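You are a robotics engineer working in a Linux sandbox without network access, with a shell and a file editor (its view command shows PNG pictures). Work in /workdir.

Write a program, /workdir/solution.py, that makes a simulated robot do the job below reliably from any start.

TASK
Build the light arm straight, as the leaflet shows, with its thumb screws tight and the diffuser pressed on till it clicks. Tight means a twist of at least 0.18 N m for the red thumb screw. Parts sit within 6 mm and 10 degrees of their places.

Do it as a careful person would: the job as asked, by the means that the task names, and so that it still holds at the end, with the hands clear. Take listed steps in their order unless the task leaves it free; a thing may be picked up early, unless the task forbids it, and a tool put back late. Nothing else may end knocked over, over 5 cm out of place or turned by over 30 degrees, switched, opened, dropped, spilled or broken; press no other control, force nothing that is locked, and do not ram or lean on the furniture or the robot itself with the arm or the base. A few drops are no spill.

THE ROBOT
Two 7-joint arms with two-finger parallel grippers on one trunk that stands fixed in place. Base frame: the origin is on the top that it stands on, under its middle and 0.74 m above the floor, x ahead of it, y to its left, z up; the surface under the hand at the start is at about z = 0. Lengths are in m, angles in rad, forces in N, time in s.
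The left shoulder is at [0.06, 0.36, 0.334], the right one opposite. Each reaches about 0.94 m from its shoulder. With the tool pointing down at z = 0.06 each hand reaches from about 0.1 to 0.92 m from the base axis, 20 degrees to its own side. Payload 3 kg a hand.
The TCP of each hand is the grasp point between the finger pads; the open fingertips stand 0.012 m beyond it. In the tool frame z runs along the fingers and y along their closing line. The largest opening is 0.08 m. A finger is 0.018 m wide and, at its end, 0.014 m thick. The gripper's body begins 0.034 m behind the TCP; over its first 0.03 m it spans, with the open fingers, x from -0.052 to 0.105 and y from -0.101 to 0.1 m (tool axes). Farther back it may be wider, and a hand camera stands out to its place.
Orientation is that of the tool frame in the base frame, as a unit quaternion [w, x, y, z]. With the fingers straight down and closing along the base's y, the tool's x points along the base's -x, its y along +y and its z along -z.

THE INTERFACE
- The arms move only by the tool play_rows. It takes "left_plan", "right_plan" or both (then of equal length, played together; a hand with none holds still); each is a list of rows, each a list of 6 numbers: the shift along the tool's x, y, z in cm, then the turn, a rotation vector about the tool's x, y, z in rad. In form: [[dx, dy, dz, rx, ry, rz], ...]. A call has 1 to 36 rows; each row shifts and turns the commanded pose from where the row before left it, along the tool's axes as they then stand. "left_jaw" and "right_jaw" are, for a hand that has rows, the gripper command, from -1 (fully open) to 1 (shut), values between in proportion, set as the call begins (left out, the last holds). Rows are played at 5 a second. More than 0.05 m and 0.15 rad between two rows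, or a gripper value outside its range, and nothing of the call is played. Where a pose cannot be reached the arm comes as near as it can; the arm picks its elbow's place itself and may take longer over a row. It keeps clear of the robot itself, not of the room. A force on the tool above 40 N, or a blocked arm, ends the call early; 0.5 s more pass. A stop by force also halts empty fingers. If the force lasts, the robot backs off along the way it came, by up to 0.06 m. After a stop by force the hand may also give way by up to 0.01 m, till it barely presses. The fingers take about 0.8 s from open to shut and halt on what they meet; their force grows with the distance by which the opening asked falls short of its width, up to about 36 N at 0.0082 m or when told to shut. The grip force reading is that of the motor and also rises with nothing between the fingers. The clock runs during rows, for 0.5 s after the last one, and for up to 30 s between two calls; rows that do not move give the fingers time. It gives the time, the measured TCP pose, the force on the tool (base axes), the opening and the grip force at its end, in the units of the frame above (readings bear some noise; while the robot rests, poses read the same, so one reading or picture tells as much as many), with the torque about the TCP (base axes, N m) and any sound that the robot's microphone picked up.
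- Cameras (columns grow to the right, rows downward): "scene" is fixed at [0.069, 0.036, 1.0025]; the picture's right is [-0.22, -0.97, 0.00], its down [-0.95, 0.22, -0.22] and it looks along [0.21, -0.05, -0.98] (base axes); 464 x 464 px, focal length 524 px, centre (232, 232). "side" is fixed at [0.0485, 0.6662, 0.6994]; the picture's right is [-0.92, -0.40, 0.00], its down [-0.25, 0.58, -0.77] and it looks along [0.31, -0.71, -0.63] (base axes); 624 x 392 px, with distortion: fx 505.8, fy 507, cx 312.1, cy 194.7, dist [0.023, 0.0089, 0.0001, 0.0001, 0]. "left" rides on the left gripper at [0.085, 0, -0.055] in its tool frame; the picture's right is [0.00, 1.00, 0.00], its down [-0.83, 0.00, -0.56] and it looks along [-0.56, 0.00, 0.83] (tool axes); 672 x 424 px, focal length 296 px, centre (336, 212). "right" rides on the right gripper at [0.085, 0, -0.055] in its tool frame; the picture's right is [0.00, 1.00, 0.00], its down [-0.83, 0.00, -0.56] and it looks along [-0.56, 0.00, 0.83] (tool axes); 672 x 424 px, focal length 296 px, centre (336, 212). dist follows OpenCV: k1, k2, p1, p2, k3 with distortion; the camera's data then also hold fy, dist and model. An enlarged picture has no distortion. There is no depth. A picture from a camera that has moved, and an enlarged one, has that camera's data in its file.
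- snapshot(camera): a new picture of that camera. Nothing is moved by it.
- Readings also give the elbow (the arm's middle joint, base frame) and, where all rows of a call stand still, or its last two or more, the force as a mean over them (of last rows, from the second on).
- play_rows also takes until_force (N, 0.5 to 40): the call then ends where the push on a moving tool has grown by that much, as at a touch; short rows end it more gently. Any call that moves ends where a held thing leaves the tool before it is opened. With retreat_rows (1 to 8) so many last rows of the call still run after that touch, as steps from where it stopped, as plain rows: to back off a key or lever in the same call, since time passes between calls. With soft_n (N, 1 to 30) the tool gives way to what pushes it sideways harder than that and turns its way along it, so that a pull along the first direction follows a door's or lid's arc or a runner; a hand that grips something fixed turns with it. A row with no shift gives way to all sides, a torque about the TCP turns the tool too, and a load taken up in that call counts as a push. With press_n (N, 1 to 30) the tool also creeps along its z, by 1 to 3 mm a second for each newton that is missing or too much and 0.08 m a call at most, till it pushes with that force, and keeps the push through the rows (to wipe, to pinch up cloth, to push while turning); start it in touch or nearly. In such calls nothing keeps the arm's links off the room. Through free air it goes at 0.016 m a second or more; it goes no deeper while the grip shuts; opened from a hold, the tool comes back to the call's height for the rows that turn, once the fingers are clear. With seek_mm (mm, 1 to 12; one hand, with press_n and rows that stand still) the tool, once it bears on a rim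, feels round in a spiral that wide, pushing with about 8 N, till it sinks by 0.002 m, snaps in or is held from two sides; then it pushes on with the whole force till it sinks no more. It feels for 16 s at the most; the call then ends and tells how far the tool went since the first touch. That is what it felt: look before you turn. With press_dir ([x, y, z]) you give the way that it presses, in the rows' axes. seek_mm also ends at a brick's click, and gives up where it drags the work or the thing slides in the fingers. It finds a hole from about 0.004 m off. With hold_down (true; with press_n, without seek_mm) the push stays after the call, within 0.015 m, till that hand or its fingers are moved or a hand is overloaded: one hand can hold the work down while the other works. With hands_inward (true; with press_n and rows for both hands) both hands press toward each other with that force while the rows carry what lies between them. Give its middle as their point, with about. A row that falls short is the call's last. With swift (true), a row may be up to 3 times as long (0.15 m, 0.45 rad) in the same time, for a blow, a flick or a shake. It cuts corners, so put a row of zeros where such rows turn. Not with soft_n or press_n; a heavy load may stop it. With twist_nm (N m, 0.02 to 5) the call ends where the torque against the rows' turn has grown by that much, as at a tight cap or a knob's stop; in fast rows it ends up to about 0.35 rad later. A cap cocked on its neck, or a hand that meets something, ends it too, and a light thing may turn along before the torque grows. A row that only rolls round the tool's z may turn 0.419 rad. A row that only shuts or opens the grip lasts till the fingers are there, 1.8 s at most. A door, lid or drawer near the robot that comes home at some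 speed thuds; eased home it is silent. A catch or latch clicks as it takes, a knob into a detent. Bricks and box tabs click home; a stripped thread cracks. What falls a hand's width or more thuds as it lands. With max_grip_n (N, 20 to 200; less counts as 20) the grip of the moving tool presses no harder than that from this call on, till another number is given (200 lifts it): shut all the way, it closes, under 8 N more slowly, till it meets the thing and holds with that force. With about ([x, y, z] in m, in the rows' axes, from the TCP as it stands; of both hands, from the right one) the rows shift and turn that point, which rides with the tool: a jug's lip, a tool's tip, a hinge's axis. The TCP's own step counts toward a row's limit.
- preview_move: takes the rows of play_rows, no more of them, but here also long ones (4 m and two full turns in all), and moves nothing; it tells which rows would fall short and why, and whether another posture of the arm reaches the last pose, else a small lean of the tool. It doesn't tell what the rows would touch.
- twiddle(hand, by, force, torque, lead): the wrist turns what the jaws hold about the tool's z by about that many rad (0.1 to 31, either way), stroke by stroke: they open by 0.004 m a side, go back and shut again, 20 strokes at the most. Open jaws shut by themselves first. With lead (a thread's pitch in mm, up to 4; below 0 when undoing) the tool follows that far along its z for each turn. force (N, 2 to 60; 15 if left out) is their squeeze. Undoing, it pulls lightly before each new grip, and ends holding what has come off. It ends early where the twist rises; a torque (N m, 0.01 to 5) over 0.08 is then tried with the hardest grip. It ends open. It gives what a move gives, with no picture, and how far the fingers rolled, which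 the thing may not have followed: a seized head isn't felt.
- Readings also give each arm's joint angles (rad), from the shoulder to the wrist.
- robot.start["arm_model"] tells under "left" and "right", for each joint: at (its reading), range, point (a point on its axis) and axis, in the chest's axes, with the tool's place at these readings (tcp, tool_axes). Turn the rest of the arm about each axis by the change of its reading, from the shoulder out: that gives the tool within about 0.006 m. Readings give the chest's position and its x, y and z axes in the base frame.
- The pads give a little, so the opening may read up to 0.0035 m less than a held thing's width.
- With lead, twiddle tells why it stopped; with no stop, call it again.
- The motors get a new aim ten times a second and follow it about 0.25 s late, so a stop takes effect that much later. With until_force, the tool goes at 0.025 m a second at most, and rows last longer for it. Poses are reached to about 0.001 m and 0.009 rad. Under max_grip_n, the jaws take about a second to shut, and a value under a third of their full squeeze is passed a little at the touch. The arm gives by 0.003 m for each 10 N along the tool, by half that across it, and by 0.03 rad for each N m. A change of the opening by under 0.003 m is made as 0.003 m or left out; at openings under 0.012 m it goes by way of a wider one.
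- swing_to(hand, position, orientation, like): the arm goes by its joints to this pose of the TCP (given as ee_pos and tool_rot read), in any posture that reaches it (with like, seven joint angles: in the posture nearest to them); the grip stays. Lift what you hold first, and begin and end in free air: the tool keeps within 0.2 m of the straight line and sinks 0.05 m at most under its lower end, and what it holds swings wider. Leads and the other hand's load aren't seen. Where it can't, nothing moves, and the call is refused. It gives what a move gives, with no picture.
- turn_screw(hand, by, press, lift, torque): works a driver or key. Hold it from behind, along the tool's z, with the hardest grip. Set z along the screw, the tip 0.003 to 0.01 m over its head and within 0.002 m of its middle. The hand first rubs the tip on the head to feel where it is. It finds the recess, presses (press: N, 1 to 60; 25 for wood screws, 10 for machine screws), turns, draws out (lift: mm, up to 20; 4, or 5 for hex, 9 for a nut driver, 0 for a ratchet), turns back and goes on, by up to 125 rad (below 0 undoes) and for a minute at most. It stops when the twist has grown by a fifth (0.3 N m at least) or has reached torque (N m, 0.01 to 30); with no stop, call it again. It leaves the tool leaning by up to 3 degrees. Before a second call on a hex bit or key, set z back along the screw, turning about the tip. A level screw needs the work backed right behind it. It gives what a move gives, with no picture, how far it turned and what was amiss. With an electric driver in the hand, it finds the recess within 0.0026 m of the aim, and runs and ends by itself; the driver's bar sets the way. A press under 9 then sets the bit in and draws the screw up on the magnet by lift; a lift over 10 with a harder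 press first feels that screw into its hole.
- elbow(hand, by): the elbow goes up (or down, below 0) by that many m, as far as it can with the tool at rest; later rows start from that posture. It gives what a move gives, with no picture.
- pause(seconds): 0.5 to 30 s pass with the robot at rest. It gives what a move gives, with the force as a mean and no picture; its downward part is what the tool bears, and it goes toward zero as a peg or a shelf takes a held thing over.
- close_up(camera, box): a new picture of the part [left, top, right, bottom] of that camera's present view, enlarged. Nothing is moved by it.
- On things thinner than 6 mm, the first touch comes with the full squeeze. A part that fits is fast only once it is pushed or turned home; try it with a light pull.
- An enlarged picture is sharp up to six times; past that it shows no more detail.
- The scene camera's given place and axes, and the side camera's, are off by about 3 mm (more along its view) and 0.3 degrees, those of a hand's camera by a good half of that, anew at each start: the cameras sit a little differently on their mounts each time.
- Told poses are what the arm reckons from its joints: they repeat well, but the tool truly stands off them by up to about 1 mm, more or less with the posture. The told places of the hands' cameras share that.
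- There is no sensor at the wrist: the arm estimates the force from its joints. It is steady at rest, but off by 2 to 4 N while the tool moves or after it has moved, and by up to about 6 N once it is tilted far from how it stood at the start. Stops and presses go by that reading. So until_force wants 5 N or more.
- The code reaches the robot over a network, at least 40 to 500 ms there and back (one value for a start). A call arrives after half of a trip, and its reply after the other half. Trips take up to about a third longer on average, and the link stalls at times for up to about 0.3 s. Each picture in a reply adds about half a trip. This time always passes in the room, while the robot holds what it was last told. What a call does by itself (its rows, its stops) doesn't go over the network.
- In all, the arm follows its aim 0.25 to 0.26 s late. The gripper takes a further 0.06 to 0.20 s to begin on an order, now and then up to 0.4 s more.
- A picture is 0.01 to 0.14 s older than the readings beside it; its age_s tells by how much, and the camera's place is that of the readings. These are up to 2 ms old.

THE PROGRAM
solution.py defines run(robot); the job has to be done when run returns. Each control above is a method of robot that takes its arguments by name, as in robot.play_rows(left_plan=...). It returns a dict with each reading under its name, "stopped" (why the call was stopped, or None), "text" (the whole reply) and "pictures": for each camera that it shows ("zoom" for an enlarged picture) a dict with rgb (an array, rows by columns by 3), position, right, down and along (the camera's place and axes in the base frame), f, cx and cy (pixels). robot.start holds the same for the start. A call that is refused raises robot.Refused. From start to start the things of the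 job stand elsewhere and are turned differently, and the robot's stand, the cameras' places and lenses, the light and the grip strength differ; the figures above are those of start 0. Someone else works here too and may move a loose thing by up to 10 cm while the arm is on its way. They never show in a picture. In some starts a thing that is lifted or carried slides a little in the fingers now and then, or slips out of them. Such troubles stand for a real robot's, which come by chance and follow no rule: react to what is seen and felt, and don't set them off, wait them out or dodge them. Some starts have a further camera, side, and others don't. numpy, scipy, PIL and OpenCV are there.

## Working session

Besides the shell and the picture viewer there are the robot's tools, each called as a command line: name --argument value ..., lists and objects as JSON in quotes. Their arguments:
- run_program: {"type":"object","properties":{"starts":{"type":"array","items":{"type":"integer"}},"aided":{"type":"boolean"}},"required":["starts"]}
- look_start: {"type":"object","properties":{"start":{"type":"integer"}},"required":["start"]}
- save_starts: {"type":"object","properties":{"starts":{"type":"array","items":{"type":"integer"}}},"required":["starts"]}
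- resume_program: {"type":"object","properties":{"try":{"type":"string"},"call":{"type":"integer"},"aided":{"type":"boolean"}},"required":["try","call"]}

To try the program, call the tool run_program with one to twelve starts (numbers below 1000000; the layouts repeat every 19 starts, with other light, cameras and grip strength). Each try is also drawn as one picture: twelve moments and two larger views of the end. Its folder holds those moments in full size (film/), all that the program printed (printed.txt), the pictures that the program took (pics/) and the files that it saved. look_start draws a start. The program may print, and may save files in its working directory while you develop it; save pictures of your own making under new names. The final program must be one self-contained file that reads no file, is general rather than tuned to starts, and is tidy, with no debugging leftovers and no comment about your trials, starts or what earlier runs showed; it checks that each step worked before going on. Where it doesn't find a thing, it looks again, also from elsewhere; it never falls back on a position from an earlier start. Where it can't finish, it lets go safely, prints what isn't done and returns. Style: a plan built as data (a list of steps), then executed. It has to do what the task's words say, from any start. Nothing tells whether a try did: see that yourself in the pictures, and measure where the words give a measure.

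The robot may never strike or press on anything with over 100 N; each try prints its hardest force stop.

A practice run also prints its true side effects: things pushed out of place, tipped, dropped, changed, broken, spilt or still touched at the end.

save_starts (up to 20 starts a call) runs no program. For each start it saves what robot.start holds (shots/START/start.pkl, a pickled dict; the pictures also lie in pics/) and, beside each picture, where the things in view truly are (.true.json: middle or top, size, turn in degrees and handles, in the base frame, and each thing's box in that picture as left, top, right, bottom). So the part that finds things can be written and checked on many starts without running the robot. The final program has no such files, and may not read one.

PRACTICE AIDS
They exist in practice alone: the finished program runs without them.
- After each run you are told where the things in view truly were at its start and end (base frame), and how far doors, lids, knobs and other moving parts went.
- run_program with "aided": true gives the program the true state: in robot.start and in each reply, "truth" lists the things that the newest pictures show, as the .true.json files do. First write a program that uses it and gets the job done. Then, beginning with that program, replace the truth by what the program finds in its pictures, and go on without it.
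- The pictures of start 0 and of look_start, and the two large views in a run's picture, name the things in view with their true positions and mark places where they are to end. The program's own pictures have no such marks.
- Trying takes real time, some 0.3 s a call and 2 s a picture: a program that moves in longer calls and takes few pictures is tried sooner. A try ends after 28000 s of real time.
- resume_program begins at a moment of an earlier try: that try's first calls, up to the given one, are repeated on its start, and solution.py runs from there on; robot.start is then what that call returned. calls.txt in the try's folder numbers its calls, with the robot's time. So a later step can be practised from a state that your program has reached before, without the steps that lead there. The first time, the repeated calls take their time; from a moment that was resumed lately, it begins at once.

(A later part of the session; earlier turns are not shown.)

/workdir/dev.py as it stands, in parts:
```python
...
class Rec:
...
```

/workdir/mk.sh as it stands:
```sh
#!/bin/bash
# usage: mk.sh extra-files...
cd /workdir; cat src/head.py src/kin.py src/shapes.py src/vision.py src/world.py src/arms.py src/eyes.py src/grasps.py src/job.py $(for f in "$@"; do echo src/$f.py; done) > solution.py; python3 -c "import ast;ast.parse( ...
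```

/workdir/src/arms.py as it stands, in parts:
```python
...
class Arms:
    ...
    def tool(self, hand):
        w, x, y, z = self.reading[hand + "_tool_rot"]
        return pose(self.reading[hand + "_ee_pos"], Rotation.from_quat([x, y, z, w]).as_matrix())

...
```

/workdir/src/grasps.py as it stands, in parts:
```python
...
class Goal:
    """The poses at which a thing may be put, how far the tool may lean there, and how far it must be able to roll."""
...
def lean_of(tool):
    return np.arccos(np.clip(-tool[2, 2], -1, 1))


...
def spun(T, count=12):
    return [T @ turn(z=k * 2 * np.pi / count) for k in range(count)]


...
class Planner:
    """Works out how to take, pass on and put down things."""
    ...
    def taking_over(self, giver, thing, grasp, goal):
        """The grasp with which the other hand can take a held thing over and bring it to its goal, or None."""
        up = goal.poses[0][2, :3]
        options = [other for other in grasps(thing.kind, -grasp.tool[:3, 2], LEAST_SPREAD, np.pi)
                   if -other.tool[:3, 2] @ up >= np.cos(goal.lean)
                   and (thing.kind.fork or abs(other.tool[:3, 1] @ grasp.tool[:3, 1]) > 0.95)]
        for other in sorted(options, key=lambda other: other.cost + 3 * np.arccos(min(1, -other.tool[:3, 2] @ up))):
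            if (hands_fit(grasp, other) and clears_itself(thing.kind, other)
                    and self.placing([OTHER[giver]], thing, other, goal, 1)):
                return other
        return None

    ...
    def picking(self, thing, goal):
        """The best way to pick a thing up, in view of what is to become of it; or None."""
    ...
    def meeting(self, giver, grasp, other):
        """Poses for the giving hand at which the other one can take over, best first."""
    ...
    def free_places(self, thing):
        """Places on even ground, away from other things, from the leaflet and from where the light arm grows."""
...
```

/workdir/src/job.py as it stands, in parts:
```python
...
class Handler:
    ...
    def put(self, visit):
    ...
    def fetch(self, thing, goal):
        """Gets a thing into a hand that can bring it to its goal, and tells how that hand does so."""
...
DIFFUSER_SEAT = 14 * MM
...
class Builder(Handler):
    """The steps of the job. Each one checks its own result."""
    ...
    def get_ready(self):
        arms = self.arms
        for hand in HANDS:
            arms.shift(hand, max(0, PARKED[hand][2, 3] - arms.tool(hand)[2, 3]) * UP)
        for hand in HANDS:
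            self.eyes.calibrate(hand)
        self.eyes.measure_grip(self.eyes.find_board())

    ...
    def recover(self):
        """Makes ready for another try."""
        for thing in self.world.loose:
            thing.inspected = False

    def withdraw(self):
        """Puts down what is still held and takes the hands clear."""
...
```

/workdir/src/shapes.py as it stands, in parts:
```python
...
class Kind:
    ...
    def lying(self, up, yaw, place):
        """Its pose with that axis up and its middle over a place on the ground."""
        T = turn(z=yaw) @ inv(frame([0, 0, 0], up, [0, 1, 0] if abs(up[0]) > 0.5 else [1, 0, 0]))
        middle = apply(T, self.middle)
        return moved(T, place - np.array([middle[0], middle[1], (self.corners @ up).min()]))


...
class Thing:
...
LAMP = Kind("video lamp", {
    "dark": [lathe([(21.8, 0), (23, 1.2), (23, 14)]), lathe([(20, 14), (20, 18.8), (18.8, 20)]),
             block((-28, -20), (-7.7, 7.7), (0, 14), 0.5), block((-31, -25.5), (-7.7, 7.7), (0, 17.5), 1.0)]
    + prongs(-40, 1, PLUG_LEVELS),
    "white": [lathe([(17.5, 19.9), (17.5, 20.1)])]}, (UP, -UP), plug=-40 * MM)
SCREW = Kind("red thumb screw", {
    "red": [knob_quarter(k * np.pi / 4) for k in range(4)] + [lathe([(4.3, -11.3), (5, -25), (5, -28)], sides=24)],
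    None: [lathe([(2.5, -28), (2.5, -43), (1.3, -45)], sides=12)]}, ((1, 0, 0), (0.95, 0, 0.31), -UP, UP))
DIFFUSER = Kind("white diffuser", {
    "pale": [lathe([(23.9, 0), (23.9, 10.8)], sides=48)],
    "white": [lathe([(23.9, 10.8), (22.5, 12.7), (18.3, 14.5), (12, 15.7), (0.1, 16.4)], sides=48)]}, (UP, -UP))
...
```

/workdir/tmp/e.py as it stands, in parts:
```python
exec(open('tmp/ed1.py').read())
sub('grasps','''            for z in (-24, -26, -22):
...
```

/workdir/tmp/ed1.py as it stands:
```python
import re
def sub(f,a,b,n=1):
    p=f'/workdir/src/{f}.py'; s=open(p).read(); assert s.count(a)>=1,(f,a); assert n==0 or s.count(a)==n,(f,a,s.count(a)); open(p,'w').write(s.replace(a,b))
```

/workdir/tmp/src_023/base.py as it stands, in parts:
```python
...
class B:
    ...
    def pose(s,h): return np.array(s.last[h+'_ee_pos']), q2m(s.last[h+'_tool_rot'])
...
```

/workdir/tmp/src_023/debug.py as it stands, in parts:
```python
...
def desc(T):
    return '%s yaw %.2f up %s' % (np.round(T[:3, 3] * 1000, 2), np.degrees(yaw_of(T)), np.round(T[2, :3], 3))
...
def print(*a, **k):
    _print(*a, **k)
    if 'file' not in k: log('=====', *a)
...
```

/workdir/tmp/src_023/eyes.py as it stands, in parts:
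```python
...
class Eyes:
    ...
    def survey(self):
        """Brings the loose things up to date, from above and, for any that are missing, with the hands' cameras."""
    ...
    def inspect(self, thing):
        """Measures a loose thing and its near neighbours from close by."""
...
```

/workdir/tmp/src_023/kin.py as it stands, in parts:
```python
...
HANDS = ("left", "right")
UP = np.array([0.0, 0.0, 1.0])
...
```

```bash
cd /workdir && cat src/e10.py src/e11.py src/e12.py; ls runs | tr '\n' ' '
```

```text
def run(robot):
    arms = Arms(robot, World())
    if robot.start["time_s"] < 100:
        hand = "right"
        print(arms.joints(hand))
        T = arms.tool(hand)
        for depth in (0.02, 0.05, 0.1):
            print(depth, robot.preview_move(right_plan=rows_through([T, moved(T, -depth * UP)], 0.03))["text"][:900])
        arms.line(hand, moved(T, -0.07 * UP))
        print(arms.joints(hand), arms.tool(hand)[:3, 3])
        return
    hand = "left"
    q0 = arms.joints(hand); T0 = arms.tool(hand)
    print(q0)
    def attempt(q, name):
        ok = arms.swing_once(hand, q, tool_at(hand, q))
        print(name, np.round(q, 2), ok, np.round(arms.joints(hand), 2))
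        return ok
    target = np.array([0.528, 0.174, 0.309, 2.526, -0.125, 0.452, -0.677])
    cands = [("far", target), ("half", (q0 + target) / 2), ("q6 big", q0 + 0.7 * np.eye(7)[5]), ("quarter", (3 * q0 + target) / 4),
             ("q6 small", q0 + 0.3 * np.eye(7)[5]), ("q7", q0 - 0.5 * np.eye(7)[6]), ("q5", q0 + 0.4 * np.eye(7)[4]), ("q1", q0 + 0.2 * np.eye(7)[0])]
    for name, q in cands:
        if attempt(q, name):
            if not attempt(q0, "back"):
                break
    print("elbow", robot.elbow(hand=hand, by=0.05)["left_joint angles"])


def run(robot):
    b = Builder(robot)
    b.get_ready()
    b.eyes.survey()
    for kind in (GOLD, LAMP, DIFFUSER, SCREW, BLUE):
        t = next(t for t in b.world.loose if t.kind is kind)
        try:
            b.eyes.inspect(t)
            m = t.middle
            b.drag(t)
            e = t.middle
            b.eyes.inspect(t)
            print(kind.name, "meant", np.round((e - m) * 1000), "went", np.round((t.middle - m) * 1000))
        except Trouble as x:
            print(kind.name, x)
    b.withdraw()


_slide = Builder.slide_in
_turned = set()
def _odd_slide(self, kind):
    if kind not in _turned:
        _turned.add(kind)
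        self.eyes.survey()
        t = next(t for t in self.world.loose if t.kind is kind)
        self.eyes.inspect(t)
        up = np.array([0, 1.0, 0]) if kind is not LAMP else -UP
        places = self.planner.free_places(t)[:2]
        self.put(self.fetch(t, Goal([kind.lying(up, yaw, p) for p in places for yaw in np.arange(8) * np.pi / 4], MOST_LEAN)))
        t.inspected = False
    _slide(self, kind)
PLAN = [(w, _odd_slide, *a) if f is _slide else (w, f, *a) for w, f, *a in PLAN]
002_start1 003_start0 004_start0 005_start0 006_start8 007_start15 008_start12 008_start15 009_start0 010_start15 011_start0 011_start1 011_start11 011_start6 012_start0 012_start1 012_start15 013_start0 014_start0 014_start1 014_start15 014_start8 015_start22 015_start27 015_start29 015_start31 015_start34 015_start35 016_start29 017_start22 018_start27 019_start0 019_start1 020_start0 020_start6 021_start40 021_start41 021_start42 021_start43 021_start45 021_start47 021_start48 021_start51 022_start38 022_start39 022_start44 022_start46 022_start49 022_start50 022_start52 022_start53 022_start54 022_start55 022_start56 023_start53 023_start57 023_start58 023_start59 023_start60 023_start61 023_start62 023_start63 023_start64 023_start65 023_start66 023_start67 
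```

```bash
cd /workdir && cat > src/e13.py <<'EOF'


def run(robot):
    b = Builder(robot)
    b.get_ready()
    for up in (-UP, UP, -UP, UP):
        for attempt in range(4):
            try:
                b.arms.failures = attempt
                b.recover()
                b.eyes.survey()
                t = next(t for t in b.world.loose if t.kind is DIFFUSER)
                print("scene", desc(t.T))
                b.eyes.inspect(t)
                print("close", desc(t.T))
                places = b.planner.free_places(t)[:2]
                b.put(b.fetch(t, Goal([DIFFUSER.lying(up, yaw, p) for p in places for yaw in np.arange(8) * np.pi / 4], 0.6)))
                print("put", desc(t.T))
                break
            except Trouble as x:
                print("trouble", x)
    b.withdraw()
EOF
./mk.sh debug e13
```

```text
2194 solution.py
```

run_program --starts '[0,1,6,8]'

```text
start 0: the program ran to its end; ended at 1930 s after 937 calls; force stops 1, the hardest at 40 N; side effects: none; picture: runs/024_start0/film.png
truly, at the start (base frame, m): long blue arm middle [0.274, 0.22, 0.017], turned -30.0 degrees; short gold arm middle [0.283, -0.009, 0.017], turned 68.0 degrees; video lamp middle [0.238, 0.126, 0.018], turned 36.0 degrees; red thumb screw middle [0.42, 0.087, 0.021], turned 48.0 degrees; red thumb screw middle [0.509, -0.037, 0.013], turned -15.0 degrees; red thumb screw middle [0.263, -0.123, 0.021], turned -157.0 degrees; white diffuser middle [0.301, -0.199, 0.016], turned -71.0 degrees; light arm leaflet middle [0.628, 0.018, 0.133], turned -90.0 degrees; screw holder middle [0.433, -0.05, 0.019], turned -90.0 degrees; hand grip middle [0.365, 0.146, 0.019], turned -90.0 degrees
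truly, at the end (base frame, m): long blue arm middle [0.274, 0.22, 0.017], turned -30.0 degrees; short gold arm middle [0.283, -0.009, 0.017], turned 68.0 degrees; video lamp middle [0.238, 0.126, 0.018], turned 36.0 degrees; red thumb screw middle [0.42, 0.087, 0.021], turned 48.0 degrees; red thumb screw middle [0.509, -0.037, 0.013], turned -15.0 degrees; red thumb screw middle [0.263, -0.123, 0.021], turned -157.0 degrees; white diffuser middle [0.298, -0.209, 0.016], turned -136.0 degrees; hand grip middle [0.365, 0.146, 0.019], turned -90.0 degrees
scene [ 301.62 -198.4     7.99] yaw 2.49 up [-0.002  0.002  1.   ]
close [ 302.   -200.91    7.8 ] yaw 1.47 up [0.002 0.001 1.   ]
trouble the left hand did not get hold of the white diffuser
scene [ 382.86 -143.85    7.99] yaw -9.98 up [-0.002  0.001  1.   ]
close [ 382.86 -146.57    7.83] yaw -0.73 up [ 0.003 -0.     1.   ]
trouble no grip is found that brings the white diffuser to its place
scene [ 286.59 -207.6     7.97] yaw -2.92 up [ 0. -0.  1.]
close [ 285.58 -209.96    7.56] yaw -1.90 up [ 0.003 -0.002  1.   ]
trouble no grip is found that brings the white diffuser to its place
scene [ 299.74 -211.22    7.97] yaw -1.31 up [ 0. -0.  1.]
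close [ 299.88 -213.71    7.68] yaw 1.00 up [0.002 0.001 1.   ]
trouble no grip is found that brings the white diffuser to its place
scene [ 298.72 -209.72    7.96] yaw 1.71 up [ 0. -0.  1.]
close [ 299.45 -211.67    7.67] yaw 1.84 up [0.002 0.002 1.   ]
put [ 300.09 -210.15    8.56] yaw 44.84 up [-0.007 -0.002  1.   ]
scene [ 298.83 -208.97    7.97] yaw -3.19 up [ 0. -0.  1.]
close [ 299.63 -210.8     7.73] yaw 1.74 up [0.002 0.002 1.   ]
trouble no grip is found that brings the white diffuser to its place
scene [ 298.97 -208.37    7.99] yaw -0.64 up [-0.001  0.002  1.   ]
close [ 299.82 -210.37    7.63] yaw 0.79 up [0.002 0.001 1.   ]
trouble no grip is found that brings the white diffuser to its place
scene [ 299.02 -210.39    7.96] yaw -3.34 up [ 0. -0.  1.]
close [ 299.57 -210.75    7.77] yaw -3.90 up [-0.002  0.001  1.   ]
trouble no grip is found that brings the white diffuser to its place
scene [ 299.42 -207.66    8.  ] yaw 2.82 up [-0.002  0.002  1.   ]
close [ 299.15 -210.36    7.85] yaw 2.07 up [ 0.003 -0.     1.   ]
trouble no grip is found that brings the white diffuser to its place
scene [ 298.31 -207.84    7.97] yaw -3.43 up [ 0. -0.  1.]
close [ 299.04 -209.98    7.67] yaw 0.65 up [0.001 0.001 1.   ]
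put [ 300.1  -210.05    8.26] yaw 45.29 up [ 0.003 -0.001  1.   ]

start 1: the program ran to its end; ended at 2408 s after 1049 calls; force stops 0; side effects: none; picture: runs/024_start1/film.png
truly, at the start (base frame, m): long blue arm middle [0.265, 0.077, 0.017], turned 138.0 degrees; short gold arm middle [0.283, -0.073, 0.017], turned 160.0 degrees; video lamp middle [0.459, -0.192, 0.018], turned 106.0 degrees; red thumb screw middle [0.455, 0.036, 0.013], turned 83.0 degrees; red thumb screw middle [0.39, -0.049, 0.02], turned -22.0 degrees; red thumb screw middle [0.447, -0.3, 0.009], turned -4.0 degrees; white diffuser middle [0.345, -0.136, 0.016], turned 102.0 degrees; light arm leaflet middle [0.616, 0.059, 0.133], turned -86.0 degrees; hand grip middle [0.365, 0.146, 0.019], turned -90.0 degrees; screw holder middle [0.433, -0.05, 0.019], turned -90.0 degrees; light arm board middle [0.345, 0.03, 0.008], turned -90.0 degrees
truly, at the end (base frame, m): long blue arm middle [0.265, 0.077, 0.017], turned 138.0 degrees; short gold arm middle [0.283, -0.073, 0.017], turned 160.0 degrees; video lamp middle [0.459, -0.192, 0.018], turned 106.0 degrees; red thumb screw middle [0.455, 0.036, 0.013], turned 83.0 degrees; red thumb screw middle [0.39, -0.049, 0.02], turned -22.0 degrees; red thumb screw middle [0.447, -0.3, 0.009], turned -4.0 degrees; white diffuser middle [0.268, -0.15, 0.016], turned -22.0 degrees; light arm leaflet middle [0.616, 0.059, 0.133], turned -86.0 degrees; hand grip middle [0.365, 0.146, 0.019], turned -90.0 degrees
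scene [ 344.87 -137.25    8.  ] yaw 1.70 up [ 0.001 -0.001  1.   ]
close [ 347.06 -136.36    7.94] yaw 1.13 up [0.001 0.002 1.   ]
trouble no grip is found that brings the white diffuser to its place
scene [ 267.07 -150.7     7.99] yaw 3.18 up [ 0.    -0.001  1.   ]
close [ 269.49 -150.46    7.93] yaw -0.60 up [0.002 0.001 1.   ]
trouble no grip is found that brings the white diffuser to its place
scene [272.5  180.07   8.03] yaw 1.52 up [0.001 0.002 1.   ]
close [271.   179.82   7.28] yaw 0.59 up [ 0.    -0.001  1.   ]
trouble no grip is found that brings the white diffuser to its place
scene [256.78   1.73   8.  ] yaw -0.36 up [0. 0. 1.]
close [258.01   0.78   7.6 ] yaw 1.69 up [ 0.001 -0.002  1.   ]
trouble no grip is found that brings the white diffuser to its place
scene [257.08  -0.71   8.  ] yaw 1.56 up [0. 0. 1.]
close [258.92  -1.89   7.85] yaw -0.02 up [ 0.002 -0.     1.   ]
put [ 269.62 -149.97    8.81] yaw 89.74 up [-0.006 -0.002  1.   ]
scene [ 267.74 -151.24    8.  ] yaw 3.06 up [ 0.    -0.001  1.   ]
close [ 270.15 -151.12    7.84] yaw 3.75 up [0.002 0.001 1.   ]
trouble no grip is found that brings the white diffuser to its place
scene [ 267.11 -150.52    7.99] yaw -1.36 up [ 0.    -0.001  1.   ]
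close [ 269.91 -149.08    7.77] yaw -0.68 up [0.001 0.002 1.   ]
trouble no grip is found that brings the white diffuser to its place
scene [ 266.65 -150.83    7.99] yaw -1.90 up [ 0.    -0.001  1.   ]
close [ 269.21 -149.74    7.82] yaw -0.62 up [0.    0.002 1.   ]
trouble no grip is found that brings the white diffuser to its place
scene [ 267.52 -151.43    7.99] yaw 2.00 up [ 0.    -0.001  1.   ]
close [ 269.18 -151.62    8.04] yaw 0.93 up [ 0.001 -0.     1.   ]
trouble no grip is found that brings the white diffuser to its place
scene [ 269.63 -149.65    7.99] yaw -1.29 up [ 0.    -0.001  1.   ]
close [ 272.13 -149.52    8.03] yaw -1.14 up [0.002 0.001 1.   ]
put [ 269.78 -149.86    8.88] yaw 89.87 up [-0.001 -0.001  1.   ]

start 6: the program ran to its end; ended at 2153 s after 1037 calls; force stops 0; side effects: none; picture: runs/024_start6/film.png
truly, at the start (base frame, m): long blue arm middle [0.283, 0.209, 0.017], turned 105.0 degrees; short gold arm middle [0.309, -0.013, 0.017], turned -66.0 degrees; video lamp middle [0.447, -0.159, 0.018], turned 136.0 degrees; red thumb screw middle [0.486, 0.022, 0.012], turned -153.0 degrees; red thumb screw middle [0.404, 0.11, 0.017], turned 149.0 degrees; red thumb screw middle [0.358, -0.18, 0.021], turned 108.0 degrees; white diffuser middle [0.308, -0.201, 0.014], turned -107.0 degrees; light arm leaflet middle [0.616, 0.062, 0.133], turned -88.0 degrees; screw holder middle [0.433, 0.0, 0.019], turned -90.0 degrees; hand grip middle [0.365, 0.196, 0.019], turned -90.0 degrees; light arm board middle [0.345, 0.08, 0.008], turned -90.0 degrees
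truly, at the end (base frame, m): long blue arm middle [0.283, 0.209, 0.017], turned 105.0 degrees; short gold arm middle [0.309, -0.013, 0.017], turned -66.0 degrees; video lamp middle [0.447, -0.159, 0.018], turned 136.0 degrees; red thumb screw middle [0.486, 0.022, 0.012], turned -153.0 degrees; red thumb screw middle [0.404, 0.11, 0.017], turned 149.0 degrees; red thumb screw middle [0.358, -0.18, 0.021], turned 108.0 degrees; white diffuser middle [0.255, 0.074, 0.016], turned -121.0 degrees; hand grip middle [0.365, 0.196, 0.019], turned -90.0 degrees; light arm leaflet middle [0.616, 0.062, 0.133], turned -88.0 degrees
scene [ 307.85 -198.62    5.57] yaw 3.86 up [0.02  0.237 0.971]
close [ 310.02 -199.6     5.91] yaw -0.47 up [0.002 0.254 0.967]
trouble no grip is found that brings the white diffuser to its place
scene [252.84 -74.46   7.98] yaw 0.62 up [ 0.001 -0.001  1.   ]
close [254.95 -75.31   7.93] yaw 0.69 up [0.001 0.002 1.   ]
trouble no grip is found that brings the white diffuser to its place
scene [252.25 -75.12   7.99] yaw 1.09 up [ 0.001 -0.001  1.   ]
close [254.5  -76.24   7.73] yaw -0.29 up [0.001 0.002 1.   ]
trouble no grip is found that brings the white diffuser to its place
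scene [251.75 -74.96   7.98] yaw 0.87 up [ 0.001 -0.001  1.   ]
close [253.95 -75.46   8.02] yaw -0.28 up [0.001 0.002 1.   ]
trouble no grip is found that brings the white diffuser to its place
scene [252.54 -74.78   7.98] yaw 1.13 up [ 0.001 -0.001  1.   ]
close [254.07 -76.37   7.74] yaw 1.93 up [0.002 0.001 1.   ]
put [253.62 -74.13   8.94] yaw 44.98 up [-0.004 -0.002  1.   ]
scene [251.81 -74.05   7.97] yaw 0.00 up [ 0.001 -0.001  1.   ]
close [253.35 -75.56   7.93] yaw 2.15 up [0.001 0.    1.   ]
trouble no grip is found that brings the white diffuser to its place
scene [253.49 -73.56   7.98] yaw 4.52 up [ 0.001 -0.001  1.   ]
close [255.42 -74.94   7.8 ] yaw 3.53 up [0.001 0.002 1.   ]
trouble no grip is found that brings the white diffuser to its place
scene [255.33  74.12   7.98] yaw 2.60 up [0.001 0.    1.   ]
close [255.    72.88   7.84] yaw 3.56 up [0. 0. 1.]
trouble no grip is found that brings the white diffuser to its place
scene [252.75 -73.47   7.98] yaw 1.00 up [ 0.001 -0.001  1.   ]
close [254.48 -74.82   7.75] yaw 0.74 up [0.002 0.    1.   ]
trouble no grip is found that brings the white diffuser to its place
scene [255.35  74.57   7.97] yaw 3.95 up [0.001 0.    1.   ]
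close [254.61  74.35   8.03] yaw 0.39 up [0.001 0.    1.   ]
put [254.9   74.37   8.63] yaw -45.13 up [ 0.002 -0.002  1.   ]

start 8: the program ran to its end; ended at 2279 s after 1048 calls; force stops 0; side effects: none; picture: runs/024_start8/film.png
truly, at the start (base frame, m): long blue arm middle [0.2, 0.198, 0.009], turned -85.0 degrees; short gold arm middle [0.334, -0.068, 0.017], turned 161.0 degrees; video lamp middle [0.2, -0.262, 0.014], turned 26.0 degrees; red thumb screw middle [0.432, -0.011, 0.017], turned -139.0 degrees; red thumb screw middle [0.433, -0.15, 0.036], turned -90.0 degrees; red thumb screw middle [0.382, -0.33, 0.013], turned -1.0 degrees; white diffuser middle [0.265, -0.345, 0.015], turned 6.0 degrees; light arm leaflet middle [0.615, -0.076, 0.133], turned -86.0 degrees; hand grip middle [0.365, 0.046, 0.019], turned -90.0 degrees; screw holder middle [0.433, -0.15, 0.019], turned -90.0 degrees; light arm board middle [0.345, -0.07, 0.008], turned -90.0 degrees
truly, at the end (base frame, m): long blue arm middle [0.2, 0.198, 0.009], turned -85.0 degrees; short gold arm middle [0.334, -0.068, 0.017], turned 161.0 degrees; video lamp middle [0.2, -0.262, 0.014], turned 26.0 degrees; red thumb screw middle [0.432, -0.011, 0.017], turned -139.0 degrees; red thumb screw middle [0.433, -0.15, 0.036], turned -90.0 degrees; red thumb screw middle [0.382, -0.33, 0.013], turned -1.0 degrees; white diffuser middle [0.272, 0.059, 0.016], turned -139.0 degrees; light arm leaflet middle [0.615, -0.076, 0.133], turned -86.0 degrees; screw holder middle [0.433, -0.15, 0.019], turned -90.0 degrees
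scene [ 264.48 -344.1     8.  ] yaw 1.22 up [0.006 0.189 0.982]
close [ 265.44 -342.29    7.05] yaw 0.91 up [0.003 0.297 0.955]
trouble no grip is found that brings the white diffuser to its place
scene [271.67  14.76   7.97] yaw -1.48 up [0. 0. 1.]
close [270.8   14.15   8.18] yaw -0.46 up [-0.001  0.001  1.   ]
trouble no grip is found that brings the white diffuser to its place
scene [269.43  14.5    8.02] yaw -2.81 up [0.001 0.002 1.   ]
close [269.17  13.91   7.97] yaw -1.50 up [-0.001  0.001  1.   ]
trouble no grip is found that brings the white diffuser to its place
scene [270.42  14.13   8.01] yaw -1.61 up [-0.001 -0.002  1.   ]
close [269.68  13.7    8.25] yaw -0.02 up [-0.001  0.001  1.   ]
trouble no grip is found that brings the white diffuser to its place
scene [268.6   13.6    8.04] yaw -3.97 up [0.003 0.002 1.   ]
close [267.8   13.31   8.  ] yaw 0.12 up [-0.     0.001  1.   ]
put [270.23  59.85   9.17] yaw -45.19 up [-0.001 -0.003  1.   ]
scene [271.11  59.34   7.98] yaw 3.11 up [0. 0. 1.]
close [270.26  59.13   8.2 ] yaw 3.11 up [-0.001  0.001  1.   ]
trouble no grip is found that brings the white diffuser to its place
scene [271.08  14.46   8.04] yaw -1.25 up [0.002 0.002 1.   ]
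close [270.3   14.07   8.27] yaw -0.26 up [-0.001  0.001  1.   ]
trouble no grip is found that brings the white diffuser to its place
scene [270.81  15.31   8.05] yaw -1.01 up [0.003 0.002 1.   ]
close [269.75  15.23   8.37] yaw 0.06 up [-0.     0.001  1.   ]
trouble no grip is found that brings the white diffuser to its place
scene [269.58  59.62   8.04] yaw -2.68 up [0.001 0.003 1.   ]
close [268.8   59.28   8.32] yaw -1.77 up [-0.001  0.001  1.   ]
trouble no grip is found that brings the white diffuser to its place
scene [268.56  13.65   8.04] yaw -2.72 up [0.003 0.002 1.   ]
close [267.78  13.35   7.99] yaw -0.21 up [-0.001  0.001  1.   ]
put [270.09  59.52   8.66] yaw -90.22 up [-0.002 -0.001  1.   ]
```

```bash
cd /workdir && python3 - <<'EOF'
exec(open('tmp/ed1.py').read())
sub('grasps','''and (thing.kind.fork or abs(other.tool[:3, 1] @ grasp.tool[:3, 1]) > 0.95)]''','''and (thing.kind not in (SCREW, LAMP) or abs(other.tool[:3, 1] @ grasp.tool[:3, 1]) > 0.95)]''')
EOF
cat > t13.py <<'EOF'
exec(open('/workdir/dev.py').read())
r=Rec('023_start57',101); w=r.world; arms=r.arms
for h in HANDS: arms.reading[h+'_joint angles']=arms.parked[h]
pl=Planner(arms,w); lamp=w.built[-1] if w.built[-1].kind.name==LAMP.name else w.built[-2]
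goal=Goal(spun(lamp.T@pose(DIFFUSER_SEAT*UP)),0.6)
for p in ([0.3,-0.2,0.008],[0.27,0.1,0.008],[0.15,0.1,0],[0.5,-0.3,0]):
    t=Thing(DIFFUSER,DIFFUSER.lying(-UP,0.3,np.array(p))); w.loose=[t]
    t0=time.time(); v=pl.picking(t,goal)
    print(p,v.hand,'lean %.2f'%lean_of(v.tool),np.round(v.grasp.tool[:3,3]*1000,1),'cost %.2f'%v.cost,'%.1fs'%(time.time()-t0))
    o=pl.taking_over(v.hand,t,v.grasp,goal)
    if o:
        m=pl.meeting(v.hand,v.grasp,o)
        print('   other',np.round(o.tool[:3,3]*1000,1),np.round(o.tool[:3,2],2),'par %.2f'%(o.tool[:3,1]@v.grasp.tool[:3,1]),len(m),m and (np.round(m[0][:3,3],3),np.round(m[0][:3,2],2),np.round(m[0][:3,1],2)))
EOF
OMP_NUM_THREADS=1 python3 t13.py
```

```text
[0.3, -0.2, 0.008] left lean 0.00 [ 0.  -0.  -2.6] cost 0.36 1.3s
   other [ 0.   0.  13.8] [ 0.  0. -1.] par 0.50 5 (array([0.345, 0.008, 0.222]), array([-0.  , -0.96, -0.3 ]), array([ 1., -0.,  0.]))
[0.27, 0.1, 0.008] right lean 0.00 [ 0.  -0.  -2.6] cost 0.39 0.3s
   other [ 0.   0.  13.8] [ 0.  0. -1.] par 0.50 8 (array([ 0.345, -0.008,  0.222]), array([-0.  ,  0.96, -0.3 ]), array([1., 0., 0.]))
[0.15, 0.1, 0] right lean 0.00 [ 0.   0.  -2.6] cost 0.59 4.4s
   other [ 0.   0.  13.8] [ 0.  0. -1.] par 0.50 8 (array([ 0.345, -0.008,  0.222]), array([-0.  ,  0.96, -0.3 ]), array([1., 0., 0.]))
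[0.5, -0.3, 0] right lean 0.00 [ 0.  -0.  -2.6] cost 0.36 0.7s
   other [ 0.   0.  13.8] [ 0.  0. -1.] par -0.50 8 (array([ 0.345, -0.008,  0.222]), array([-0.  ,  0.96, -0.3 ]), array([-1., -0.,  0.]))
```

```bash
cd /workdir && ./mk.sh debug e13; grep -B8 -A3 "40 N\|force" runs/024_start0/log.txt | grep -B6 -A3 "stopped:.*\(40\|over\)" | cut -c1-220 | head -40
```

```text
2194 solution.py
   625.9 pause right {'seconds': 0.5} -> [ 540.6 -380.   350.2] F[0.3, -0.4, -0.3] w 0.0799 gf 0  (2.1s)
  view 62 left f 687
HELD True white diffuser share 0.86 (1) [ 299.83 -210.81  101.35] yaw 0.20 up [ 0.001 -0.005  1.   ] moved [-0.18  0.03 -0.32] 0.2deg hold [-0.02  1.98 13.45] axis [ 0.003 -0.004 -1.   ] [0.1s cpu]
   627.3 play_rows left {'left_plan': 1} -> [ 299.2 -208.9  114.7] F[-0.3, 1.0, 1.0] w 0.0468 gf 17  (2.0s)
   633.1 play_rows left {'left_plan': 24, 'until_force': 8} -> [ 299.6 -208.8   21.6] F[-1.0, 1.7, 1.5] w 0.0470 gf 17  (12.3s)
         >> stopped in row 24 (left hand): the force on the tool passed its limit at 40 N (the readings are from after the stop); the commanded pose is now the measured one
         stopped: stopped in row 24 (left hand): the force on the tool passed its limit at 40 N (the readings are from after the stop); the commanded pose is now the measured one
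   634.5 play_rows left {'left_plan': 1, 'left_jaw': -0.5325} -> [ 299.6 -208.7   21.6] F[-1.1, 1.4, 1.0] w 0.0608 gf 0  (2.1s)
   636.9 play_rows left {'left_plan': 8} -> [ 299.2 -208.2  115.2] F[-0.7, 0.8, 1.1] w 0.0608 gf 0  (2.1s)
INSPECT white diffuser [ 300.13 -210.71    8.15] yaw 0.20 up [ 0.001 -0.005  1.   ]
```

run_program --starts '[0,1,6,8]'

```text
start 0: the program crashed; ended at 154 s after 70 calls; force stops 0; side effects: arm diffuser is still touched; picture: runs/025_start0/film.png
truly, at the start (base frame, m): long blue arm middle [0.274, 0.22, 0.017], turned -30.0 degrees; short gold arm middle [0.283, -0.009, 0.017], turned 68.0 degrees; video lamp middle [0.238, 0.126, 0.018], turned 36.0 degrees; red thumb screw middle [0.42, 0.087, 0.021], turned 48.0 degrees; red thumb screw middle [0.509, -0.037, 0.013], turned -15.0 degrees; red thumb screw middle [0.263, -0.123, 0.021], turned -157.0 degrees; white diffuser middle [0.301, -0.199, 0.016], turned -71.0 degrees; light arm leaflet middle [0.628, 0.018, 0.133], turned -90.0 degrees; screw holder middle [0.433, -0.05, 0.019], turned -90.0 degrees; hand grip middle [0.365, 0.146, 0.019], turned -90.0 degrees
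truly, at the end (base frame, m): long blue arm middle [0.274, 0.22, 0.017], turned -30.0 degrees; short gold arm middle [0.283, -0.009, 0.017], turned 68.0 degrees; video lamp middle [0.238, 0.126, 0.018], turned 36.0 degrees; red thumb screw middle [0.42, 0.087, 0.021], turned 48.0 degrees; red thumb screw middle [0.509, -0.037, 0.013], turned -15.0 degrees; red thumb screw middle [0.263, -0.123, 0.021], turned -157.0 degrees; white diffuser middle [0.54, 0.39, 0.345], turned 85.0 degrees; screw holder middle [0.433, -0.05, 0.019], turned -90.0 degrees; hand grip middle [0.365, 0.146, 0.019], turned -90.0 degrees; light arm board middle [0.345, 0.03, 0.008], turned -90.0 degrees
scene [ 301.85 -198.5     7.96] yaw 0.32 up [ 0. -0.  1.]
close [ 301.94 -200.91    7.84] yaw -0.14 up [0.002 0.001 1.   ]
trouble the right hand can't come to the left one
scene [540.66 390.63 336.66] yaw 156.38 up [ 0.002 -0.003  1.   ]
trouble the white diffuser is no longer where it was
Traceback (most recent call last):
  File "solution.py", line 2184, in run
    t = next(t for t in b.world.loose if t.kind is DIFFUSER)
StopIteration

start 1: the program crashed; ended at 345 s after 193 calls; force stops 0; side effects: arm diffuser is still touched; picture: runs/025_start1/film.png
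truly, at the start (base frame, m): long blue arm middle [0.265, 0.077, 0.017], turned 138.0 degrees; short gold arm middle [0.283, -0.073, 0.017], turned 160.0 degrees; video lamp middle [0.459, -0.192, 0.018], turned 106.0 degrees; red thumb screw middle [0.455, 0.036, 0.013], turned 83.0 degrees; red thumb screw middle [0.39, -0.049, 0.02], turned -22.0 degrees; red thumb screw middle [0.447, -0.3, 0.009], turned -4.0 degrees; white diffuser middle [0.345, -0.136, 0.016], turned 102.0 degrees; light arm leaflet middle [0.616, 0.059, 0.133], turned -86.0 degrees; hand grip middle [0.365, 0.146, 0.019], turned -90.0 degrees; screw holder middle [0.433, -0.05, 0.019], turned -90.0 degrees; light arm board middle [0.345, 0.03, 0.008], turned -90.0 degrees
truly, at the end (base frame, m): long blue arm middle [0.265, 0.077, 0.017], turned 138.0 degrees; short gold arm middle [0.283, -0.073, 0.017], turned 160.0 degrees; video lamp middle [0.459, -0.192, 0.018], turned 106.0 degrees; red thumb screw middle [0.455, 0.036, 0.013], turned 83.0 degrees; red thumb screw middle [0.39, -0.049, 0.02], turned -22.0 degrees; red thumb screw middle [0.447, -0.3, 0.009], turned -4.0 degrees; white diffuser middle [0.541, 0.39, 0.345], turned 32.0 degrees; screw holder middle [0.433, -0.05, 0.019], turned -90.0 degrees; light arm leaflet middle [0.616, 0.059, 0.133], turned -86.0 degrees; hand grip middle [0.365, 0.146, 0.019], turned -90.0 degrees; light arm board middle [0.345, 0.03, 0.008], turned -90.0 degrees
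scene [ 344.74 -137.33    8.  ] yaw 1.42 up [ 0.001 -0.001  1.   ]
close [ 346.73 -136.58    8.03] yaw 0.27 up [0.001 0.002 1.   ]
trouble the left hand met something
scene [ 289.8  -145.98    7.99] yaw 1.58 up [ 0.001 -0.001  1.   ]
close [ 292.37 -144.59    7.94] yaw 0.78 up [0.001 0.002 1.   ]
put [255.94   0.58  24.11] yaw -179.90 up [ 0.     0.002 -1.   ]
scene [255.25  -0.81   7.99] yaw 2.18 up [0. 0. 1.]
close [257.66  -1.66  23.47] yaw 0.03 up [ 0.001 -0.    -1.   ]
put [ 269.69 -149.69    8.74] yaw -44.92 up [ 0.006 -0.001  1.   ]
scene [ 267.16 -150.82    7.99] yaw 0.91 up [ 0.    -0.001  1.   ]
close [ 269.7  -150.37    7.91] yaw 1.22 up [0.002 0.001 1.   ]
trouble the right hand can't come to the left one
scene [540.22 391.02 336.5 ] yaw 157.79 up [-0.002 -0.007  1.   ]
trouble the white diffuser is no longer where it was
Traceback (most recent call last):
  File "solution.py", line 2184, in run
    t = next(t for t in b.world.loose if t.kind is DIFFUSER)
StopIteration

start 6: the program ran to its end; ended at 366 s after 239 calls; force stops 0; side effects: none; picture: runs/025_start6/film.png
truly, at the start (base frame, m): long blue arm middle [0.283, 0.209, 0.017], turned 105.0 degrees; short gold arm middle [0.309, -0.013, 0.017], turned -66.0 degrees; video lamp middle [0.447, -0.159, 0.018], turned 136.0 degrees; red thumb screw middle [0.486, 0.022, 0.012], turned -153.0 degrees; red thumb screw middle [0.404, 0.11, 0.017], turned 149.0 degrees; red thumb screw middle [0.358, -0.18, 0.021], turned 108.0 degrees; white diffuser middle [0.308, -0.201, 0.014], turned -107.0 degrees; light arm leaflet middle [0.616, 0.062, 0.133], turned -88.0 degrees; screw holder middle [0.433, 0.0, 0.019], turned -90.0 degrees; hand grip middle [0.365,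 0.196, 0.019], turned -90.0 degrees; light arm board middle [0.345, 0.08, 0.008], turned -90.0 degrees
truly, at the end (base frame, m): long blue arm middle [0.283, 0.209, 0.017], turned 105.0 degrees; short gold arm middle [0.309, -0.013, 0.017], turned -66.0 degrees; video lamp middle [0.447, -0.159, 0.018], turned 136.0 degrees; red thumb screw middle [0.486, 0.022, 0.012], turned -153.0 degrees; red thumb screw middle [0.404, 0.11, 0.017], turned 149.0 degrees; red thumb screw middle [0.358, -0.18, 0.021], turned 108.0 degrees; white diffuser middle [0.253, -0.075, 0.016], turned -106.0 degrees; hand grip middle [0.365, 0.196, 0.019], turned -90.0 degrees; light arm leaflet middle [0.616, 0.062, 0.133], turned -88.0 degrees
scene [ 307.77 -198.62    5.58] yaw 3.08 up [0.018 0.237 0.971]
close [ 309.98 -199.56    5.81] yaw -0.55 up [0.001 0.254 0.967]
put [254.56  74.21  23.96] yaw -0.08 up [ 0.004 -0.003 -1.   ]
scene [254.18  74.12  24.29] yaw -2.88 up [ 0. -0. -1.]
close [252.85  73.88  23.82] yaw -1.54 up [-0.001 -0.    -1.   ]
trouble the right hand did not get hold of the white diffuser
scene [306.94  84.03  24.26] yaw -2.21 up [ 0.001 -0.001 -1.   ]
close [306.2   84.58  23.66] yaw -0.28 up [-0.    -0.002 -1.   ]
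put [255.66 -75.22   8.68] yaw -90.13 up [ 0.004 -0.003  1.   ]
scene [254.43 -75.65   7.98] yaw -2.24 up [ 0.001 -0.001  1.   ]
close [256.12 -76.93   7.78] yaw -0.62 up [0.002 0.001 1.   ]
put [255.47  76.32  23.  ] yaw 135.18 up [-0.002  0.    -1.   ]
scene [255.23  75.37  24.29] yaw -0.89 up [ 0.    -0.001 -1.   ]
close [253.95  75.13  23.76] yaw -1.18 up [-0.001 -0.    -1.   ]
put [254.86 -74.98   8.63] yaw -135.03 up [-0.     0.003  1.   ]

start 8: the program crashed; ended at 313 s after 221 calls; force stops 0; side effects: arm diffuser is still touched; picture: runs/025_start8/film.png
truly, at the start (base frame, m): long blue arm middle [0.2, 0.198, 0.009], turned -85.0 degrees; short gold arm middle [0.334, -0.068, 0.017], turned 161.0 degrees; video lamp middle [0.2, -0.262, 0.014], turned 26.0 degrees; red thumb screw middle [0.432, -0.011, 0.017], turned -139.0 degrees; red thumb screw middle [0.433, -0.15, 0.036], turned -90.0 degrees; red thumb screw middle [0.382, -0.33, 0.013], turned -1.0 degrees; white diffuser middle [0.265, -0.345, 0.015], turned 6.0 degrees; light arm leaflet middle [0.615, -0.076, 0.133], turned -86.0 degrees; hand grip middle [0.365, 0.046, 0.019], turned -90.0 degrees; screw holder middle [0.433, -0.15, 0.019], turned -90.0 degrees; light arm board middle [0.345, -0.07, 0.008], turned -90.0 degrees
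truly, at the end (base frame, m): long blue arm middle [0.2, 0.198, 0.009], turned -85.0 degrees; short gold arm middle [0.334, -0.068, 0.017], turned 161.0 degrees; video lamp middle [0.2, -0.262, 0.014], turned 26.0 degrees; red thumb screw middle [0.432, -0.011, 0.017], turned -139.0 degrees; red thumb screw middle [0.433, -0.15, 0.036], turned -90.0 degrees; red thumb screw middle [0.382, -0.33, 0.013], turned -1.0 degrees; white diffuser middle [0.539, -0.381, 0.34], turned -42.0 degrees; hand grip middle [0.365, 0.046, 0.019], turned -90.0 degrees; light arm leaflet middle [0.615, -0.076, 0.133], turned -86.0 degrees; screw holder middle [0.433, -0.15, 0.019], turned -90.0 degrees
scene [ 264.4  -344.16    8.03] yaw -1.72 up [-0.002  0.203  0.979]
close [ 265.52 -341.99    7.12] yaw -1.31 up [-0.009  0.297  0.955]
put [270.55  59.84  24.6 ] yaw 0.10 up [-0.004 -0.003 -1.   ]
scene [271.75  59.88  24.26] yaw 1.21 up [ 0.    -0.001 -1.   ]
close [269.85  58.84  23.78] yaw 0.02 up [-0.002 -0.001 -1.   ]
put [269.89  15.17   8.63] yaw 179.94 up [-0.002 -0.001  1.   ]
scene [269.33  13.56   8.02] yaw 0.17 up [0.001 0.002 1.   ]
close [268.23  13.77   7.83] yaw -0.21 up [-0.     0.001  1.   ]
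put [270.05  15.23  23.48] yaw -90.13 up [ 0.003  0.    -1.   ]
scene [269.76  15.01  24.29] yaw -1.07 up [-0.002  0.003 -1.   ]
close [267.85  14.43  23.83] yaw -0.68 up [-0.002 -0.001 -1.   ]
trouble the left hand can't come to the right one
scene [ 538.57 -379.28  349.48] yaw -126.69 up [ 0.043  0.056 -0.997]
trouble the white diffuser is no longer where it was
Traceback (most recent call last):
  File "solution.py", line 2184, in run
    t = next(t for t in b.world.loose if t.kind is DIFFUSER)
StopIteration
```

```bash
cd /workdir && for r in 025_start0 025_start8; do echo "## $r"; grep -v " pause " runs/$r/log.txt | grep -B16 -A2 "can't come" | cut -c1-250; done; echo; grep -v " pause " runs/025_start1/log.txt | grep -B26 -A2 "met something" | cut -c1-250
```

```text
## 025_start0
    71.4 swing_to left {} -> [ 302.4 -201.1  115.6] F[0.2, 0.9, 0.8] w 0.0799 gf 0 q[ 0.86  0.51  0.31  1.98 -0.25  0.68 -1.41] (19.7s)
    73.6 play_rows left {'left_plan': 1, 'left_jaw': -0.55} -> [ 301.5 -200.5  115.3] F[0.5, 0.7, 0.6] w 0.0619 gf 0  (1.3s)
  view 9 left f 1261
REFIT True white diffuser share 0.97 (1) [ 301.95 -200.66    7.87] yaw -0.26 up [0.004 0.001 1.   ] moved [-0.01  0.25  0.03] 0.2deg [0.1s cpu]
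    76.4 play_rows left {'left_plan': 1} -> [ 301.5 -200.5  115.3] F[0.6, 0.7, 0.7] w 0.0619 gf 0  (0.9s)
    80.9 play_rows left {'left_plan': 4, 'until_force': 10} -> [ 301.9 -200.5   22.3] F[1.0, 0.7, 2.2] w 0.0619 gf 0  (3.4s)
    82.7 play_rows left {'left_plan': 1, 'left_jaw': 1.0, 'max_grip_n': 20} -> [ 301.9 -200.4   21.9] F[1.1, 1.1, 1.6] w 0.0468 gf 18  (2.1s)
    85.1 play_rows left {'left_plan': 8} -> [ 301.4 -200.4  115. ] F[0.4, 0.8, 0.8] w 0.0468 gf 18  (3.6s)
  view 10 left f 694
HELD True white diffuser share 0.88 (1) [ 302.04 -202.46  102.15] yaw -0.33 up [-0.001 -0.003  1.   ] moved [ 0.54 -1.93  1.05] 0.3deg hold [-0.31  2.01 12.75] axis [ 0.004 -0.002 -1.   ] [0.1s cpu]
MEETING left 7 spread 160 [-0.15 -0.99 -0.09] [0.1s cpu]
   100.0 swing_to left {} -> [334.3 -77.6 205.8] F[0.6, -0.2, -0.7] w 0.0468 gf 17 q[ 0.42  0.24  0.27  2.33  1.37  1.2  -0.25] (32.0s)
   101.7 swing_to left {} -> [347.    7.4 150.9] F[1.1, 0.5, 0.4] w 0.0468 gf 18 q[0.26 0.31 0.21 2.62 1.84 1.36 0.19] (2.6s)
  view 11 left f 687
HELD True white diffuser share 0.77 (1) [343.79  -5.98 149.53] yaw -177.33 up [0.91  0.404 0.09 ] moved [ 0.99 -0.75  0.04] 0.0deg hold [-0.21  0.91 13.34] axis [ 0.004 -0.002 -1.   ] [0.1s cpu]
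   111.3 play_rows right {'right_plan': 1, 'right_jaw': -0.55} -> [ 539.9 -380.2  350. ] F[0.9, -0.4, 0.0] w 0.0619 gf 0  (10.4s)
===== trouble the right hand can't come to the left one
SURVEY
   115.2 swing_to left {} -> [540.3 389.8 350.3] F[-0.2, 0.6, 0.6] w 0.0468 gf 18 q[ 0.07 -0.21 -0.13  2.26 -0.03  1.1  -0.04] (6.9s)
## 025_start8
   258.8 swing_to right {} -> [268.1  15.1 115.1] F[-0.4, 0.6, 0.7] w 0.0602 gf 0 q[ 0.55  0.1   0.49  2.64 -0.12  0.41 -1.07] (5.0s)
   259.6 play_rows right {'right_plan': 1, 'right_jaw': -0.55} -> [268.1  15.1 115. ] F[-0.4, 0.5, 0.7] w 0.0602 gf 0  (0.7s)
  view 41 right f 1253
REFIT True white diffuser share 0.94 (1) [268.08  14.95  23.3 ] yaw 0.48 up [-0.001 -0.007 -1.   ] moved [ 0.24  0.58 -0.53] 1.2deg [0.1s cpu]
   261.5 play_rows right {'right_plan': 1} -> [268.1  15.1 115. ] F[-0.4, 0.5, 0.7] w 0.0602 gf 0  (0.8s)
   265.7 play_rows right {'right_plan': 4, 'until_force': 10} -> [267.9  15.1  25.2] F[-0.8, 0.5, 0.2] w 0.0602 gf 0  (3.6s)
   266.6 play_rows right {'right_plan': 2} -> [268.   15.2  25.7] F[-1.2, 0.9, 1.1] w 0.0602 gf 0  (0.8s)
   268.0 play_rows right {'right_plan': 1, 'right_jaw': 1.0, 'max_grip_n': 20} -> [267.9  15.2  25.7] F[-1.2, 0.9, 1.3] w 0.0464 gf 19  (1.9s)
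   270.1 play_rows right {'right_plan': 8} -> [267.5  14.9 115. ] F[-0.2, -0.4, 0.2] w 0.0464 gf 18  (3.8s)
  view 42 right f 726
HELD True white diffuser share 0.89 (1) [267.19  13.78 112.66] yaw 0.35 up [-0.003 -0.007 -1.   ] moved [-0.23 -1.2   0.56] 0.3deg hold [0.85 0.91 2.03] axis [-0.004 -0.     1.   ] [0.1s cpu]
MEETING right 10 spread 180 [-0.    0.95 -0.3 ] [0.1s cpu]
   275.3 swing_to right {} -> [345.5  -7.1 222.8] F[0.5, -1.6, 1.4] w 0.0463 gf 18 q[ 0.35 -0.12  0.28  2.76  2.01  1.03 -2.66] (7.9s)
  view 43 right f 722
HELD True white diffuser share 0.86 (1) [344.78  -6.75 221.21] yaw -15.41 up [-0.556 -0.746 -0.366] moved [ 0.38 -1.55 -0.45] 4.3deg hold [1.13 0.52 0.72] axis [0.071 0.001 0.997] [0.0s cpu]
   278.0 play_rows left {'left_plan': 1, 'left_jaw': -0.55} -> [539.9 390.2 350.1] F[1.1, 0.2, -0.5] w 0.0612 gf 0  (2.5s)
===== trouble the left hand can't come to the right one
SURVEY
   282.4 swing_to right {} -> [ 539.7 -379.8  350.2] F[-0.4, 0.1, -0.1] w 0.0463 gf 18 q[-0.08 -0.22  0.04  2.26  0.01  1.09 -0.05] (8.0s)

     identify short gold arm 0.97 [284.66 -73.11   8.49] yaw 159.86 up [-0.001 -0.002  1.   ]
INSPECTED [1.7s cpu]
===== close [ 346.73 -136.58    8.03] yaw 0.27 up [0.001 0.002 1.   ]
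MEETING left 6 spread 180 [-0.   -0.96 -0.3 ] [0.2s cpu]
MEETING right 8 spread 180 [-0.  1. -0.] [0.2s cpu]
MEETING left 7 spread 180 [-0.   -0.96 -0.3 ] [0.2s cpu]
MEETING right 8 spread 180 [-0.    0.96 -0.3 ] [0.2s cpu]
MEETING left 5 spread 180 [ 0.   -0.96  0.3 ] [0.2s cpu]
MEETING right 6 spread 180 [-0.    0.96 -0.3 ] [0.2s cpu]
MEETING left 4 spread 180 [ 0.   -0.96  0.3 ] [0.2s cpu]
MEETING left 8 spread 180 [-0.   -0.96 -0.3 ] [0.2s cpu]
MEETING right 4 spread 180 [-0.    0.96 -0.3 ] [0.2s cpu]
MEETING left 8 spread 180 [-0.   -0.96 -0.3 ] [0.2s cpu]
MEETING right 5 spread 180 [-0.    0.96 -0.3 ] [0.2s cpu]
MEETING left 8 spread 180 [-0.   -0.96 -0.3 ] [0.2s cpu]
MEETING right 4 spread 180 [-0.    0.96 -0.3 ] [0.2s cpu]
PICKING white diffuser goal: left tool [ 346.7 -136.6   21.8] z [ 0.  0. -1.] y [ 0.99 -0.15  0.  ] lean 0 open 62 cost 0.63 | grasp [ 0.   0.  13.8] z [ 0.  0. -1.] w 48.0 [3.9s cpu]
    49.5 swing_to left {} -> [ 347.3 -136.1  114.4] F[0.3, -1.9, 1.5] w 0.0800 gf 0 q[ 0.86  0.41  0.18  2.13 -0.13  0.61 -0.58] (5.1s)
    51.9 play_rows left {'left_plan': 1, 'left_jaw': -0.55} -> [ 345.9 -136.9  114.6] F[1.1, -1.8, 0.8] w 0.0621 gf 0  (1.4s)
  view 9 left f 1257
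REFIT True white diffuser share 0.97 (1) [ 346.96 -136.09    7.9 ] yaw 0.70 up [0.001 0.003 1.   ] moved [ 0.24  0.48 -0.13] 0.4deg [0.1s cpu]
    55.0 play_rows left {'left_plan': 1} -> [ 347.2 -135.9  114.6] F[0.8, -1.3, 1.1] w 0.0621 gf 0  (0.9s)
    59.3 play_rows left {'left_plan': 4, 'until_force': 10} -> [ 347.3 -136.1   36.5] F[-0.8, -0.5, 0.7] w 0.0621 gf 0  (4.7s)
         >> stopped in row 4 (left hand): the force on the tool changed by as much as was asked; the commanded pose now lies on the row's line, as far along as the tool got
         stopped: stopped in row 4 (left hand): the force on the tool changed by as much as was asked; the commanded pose now lies on the row's line, as far along as the tool got
    61.6 play_rows left {'left_plan': 7} -> [ 347.1 -135.8  114.2] F[0.4, -0.7, 0.6] w 0.0621 gf 0  (2.4s)
===== trouble the left hand met something
SURVEY
    64.0 swing_to left {} -> [539.8 391.3 350.4] F[0.2, -0.6, -0.1] w 0.0621 gf 0 q[ 0.04 -0.22 -0.1   2.26 -0.02  1.09 -0.04] (2.2s)
```

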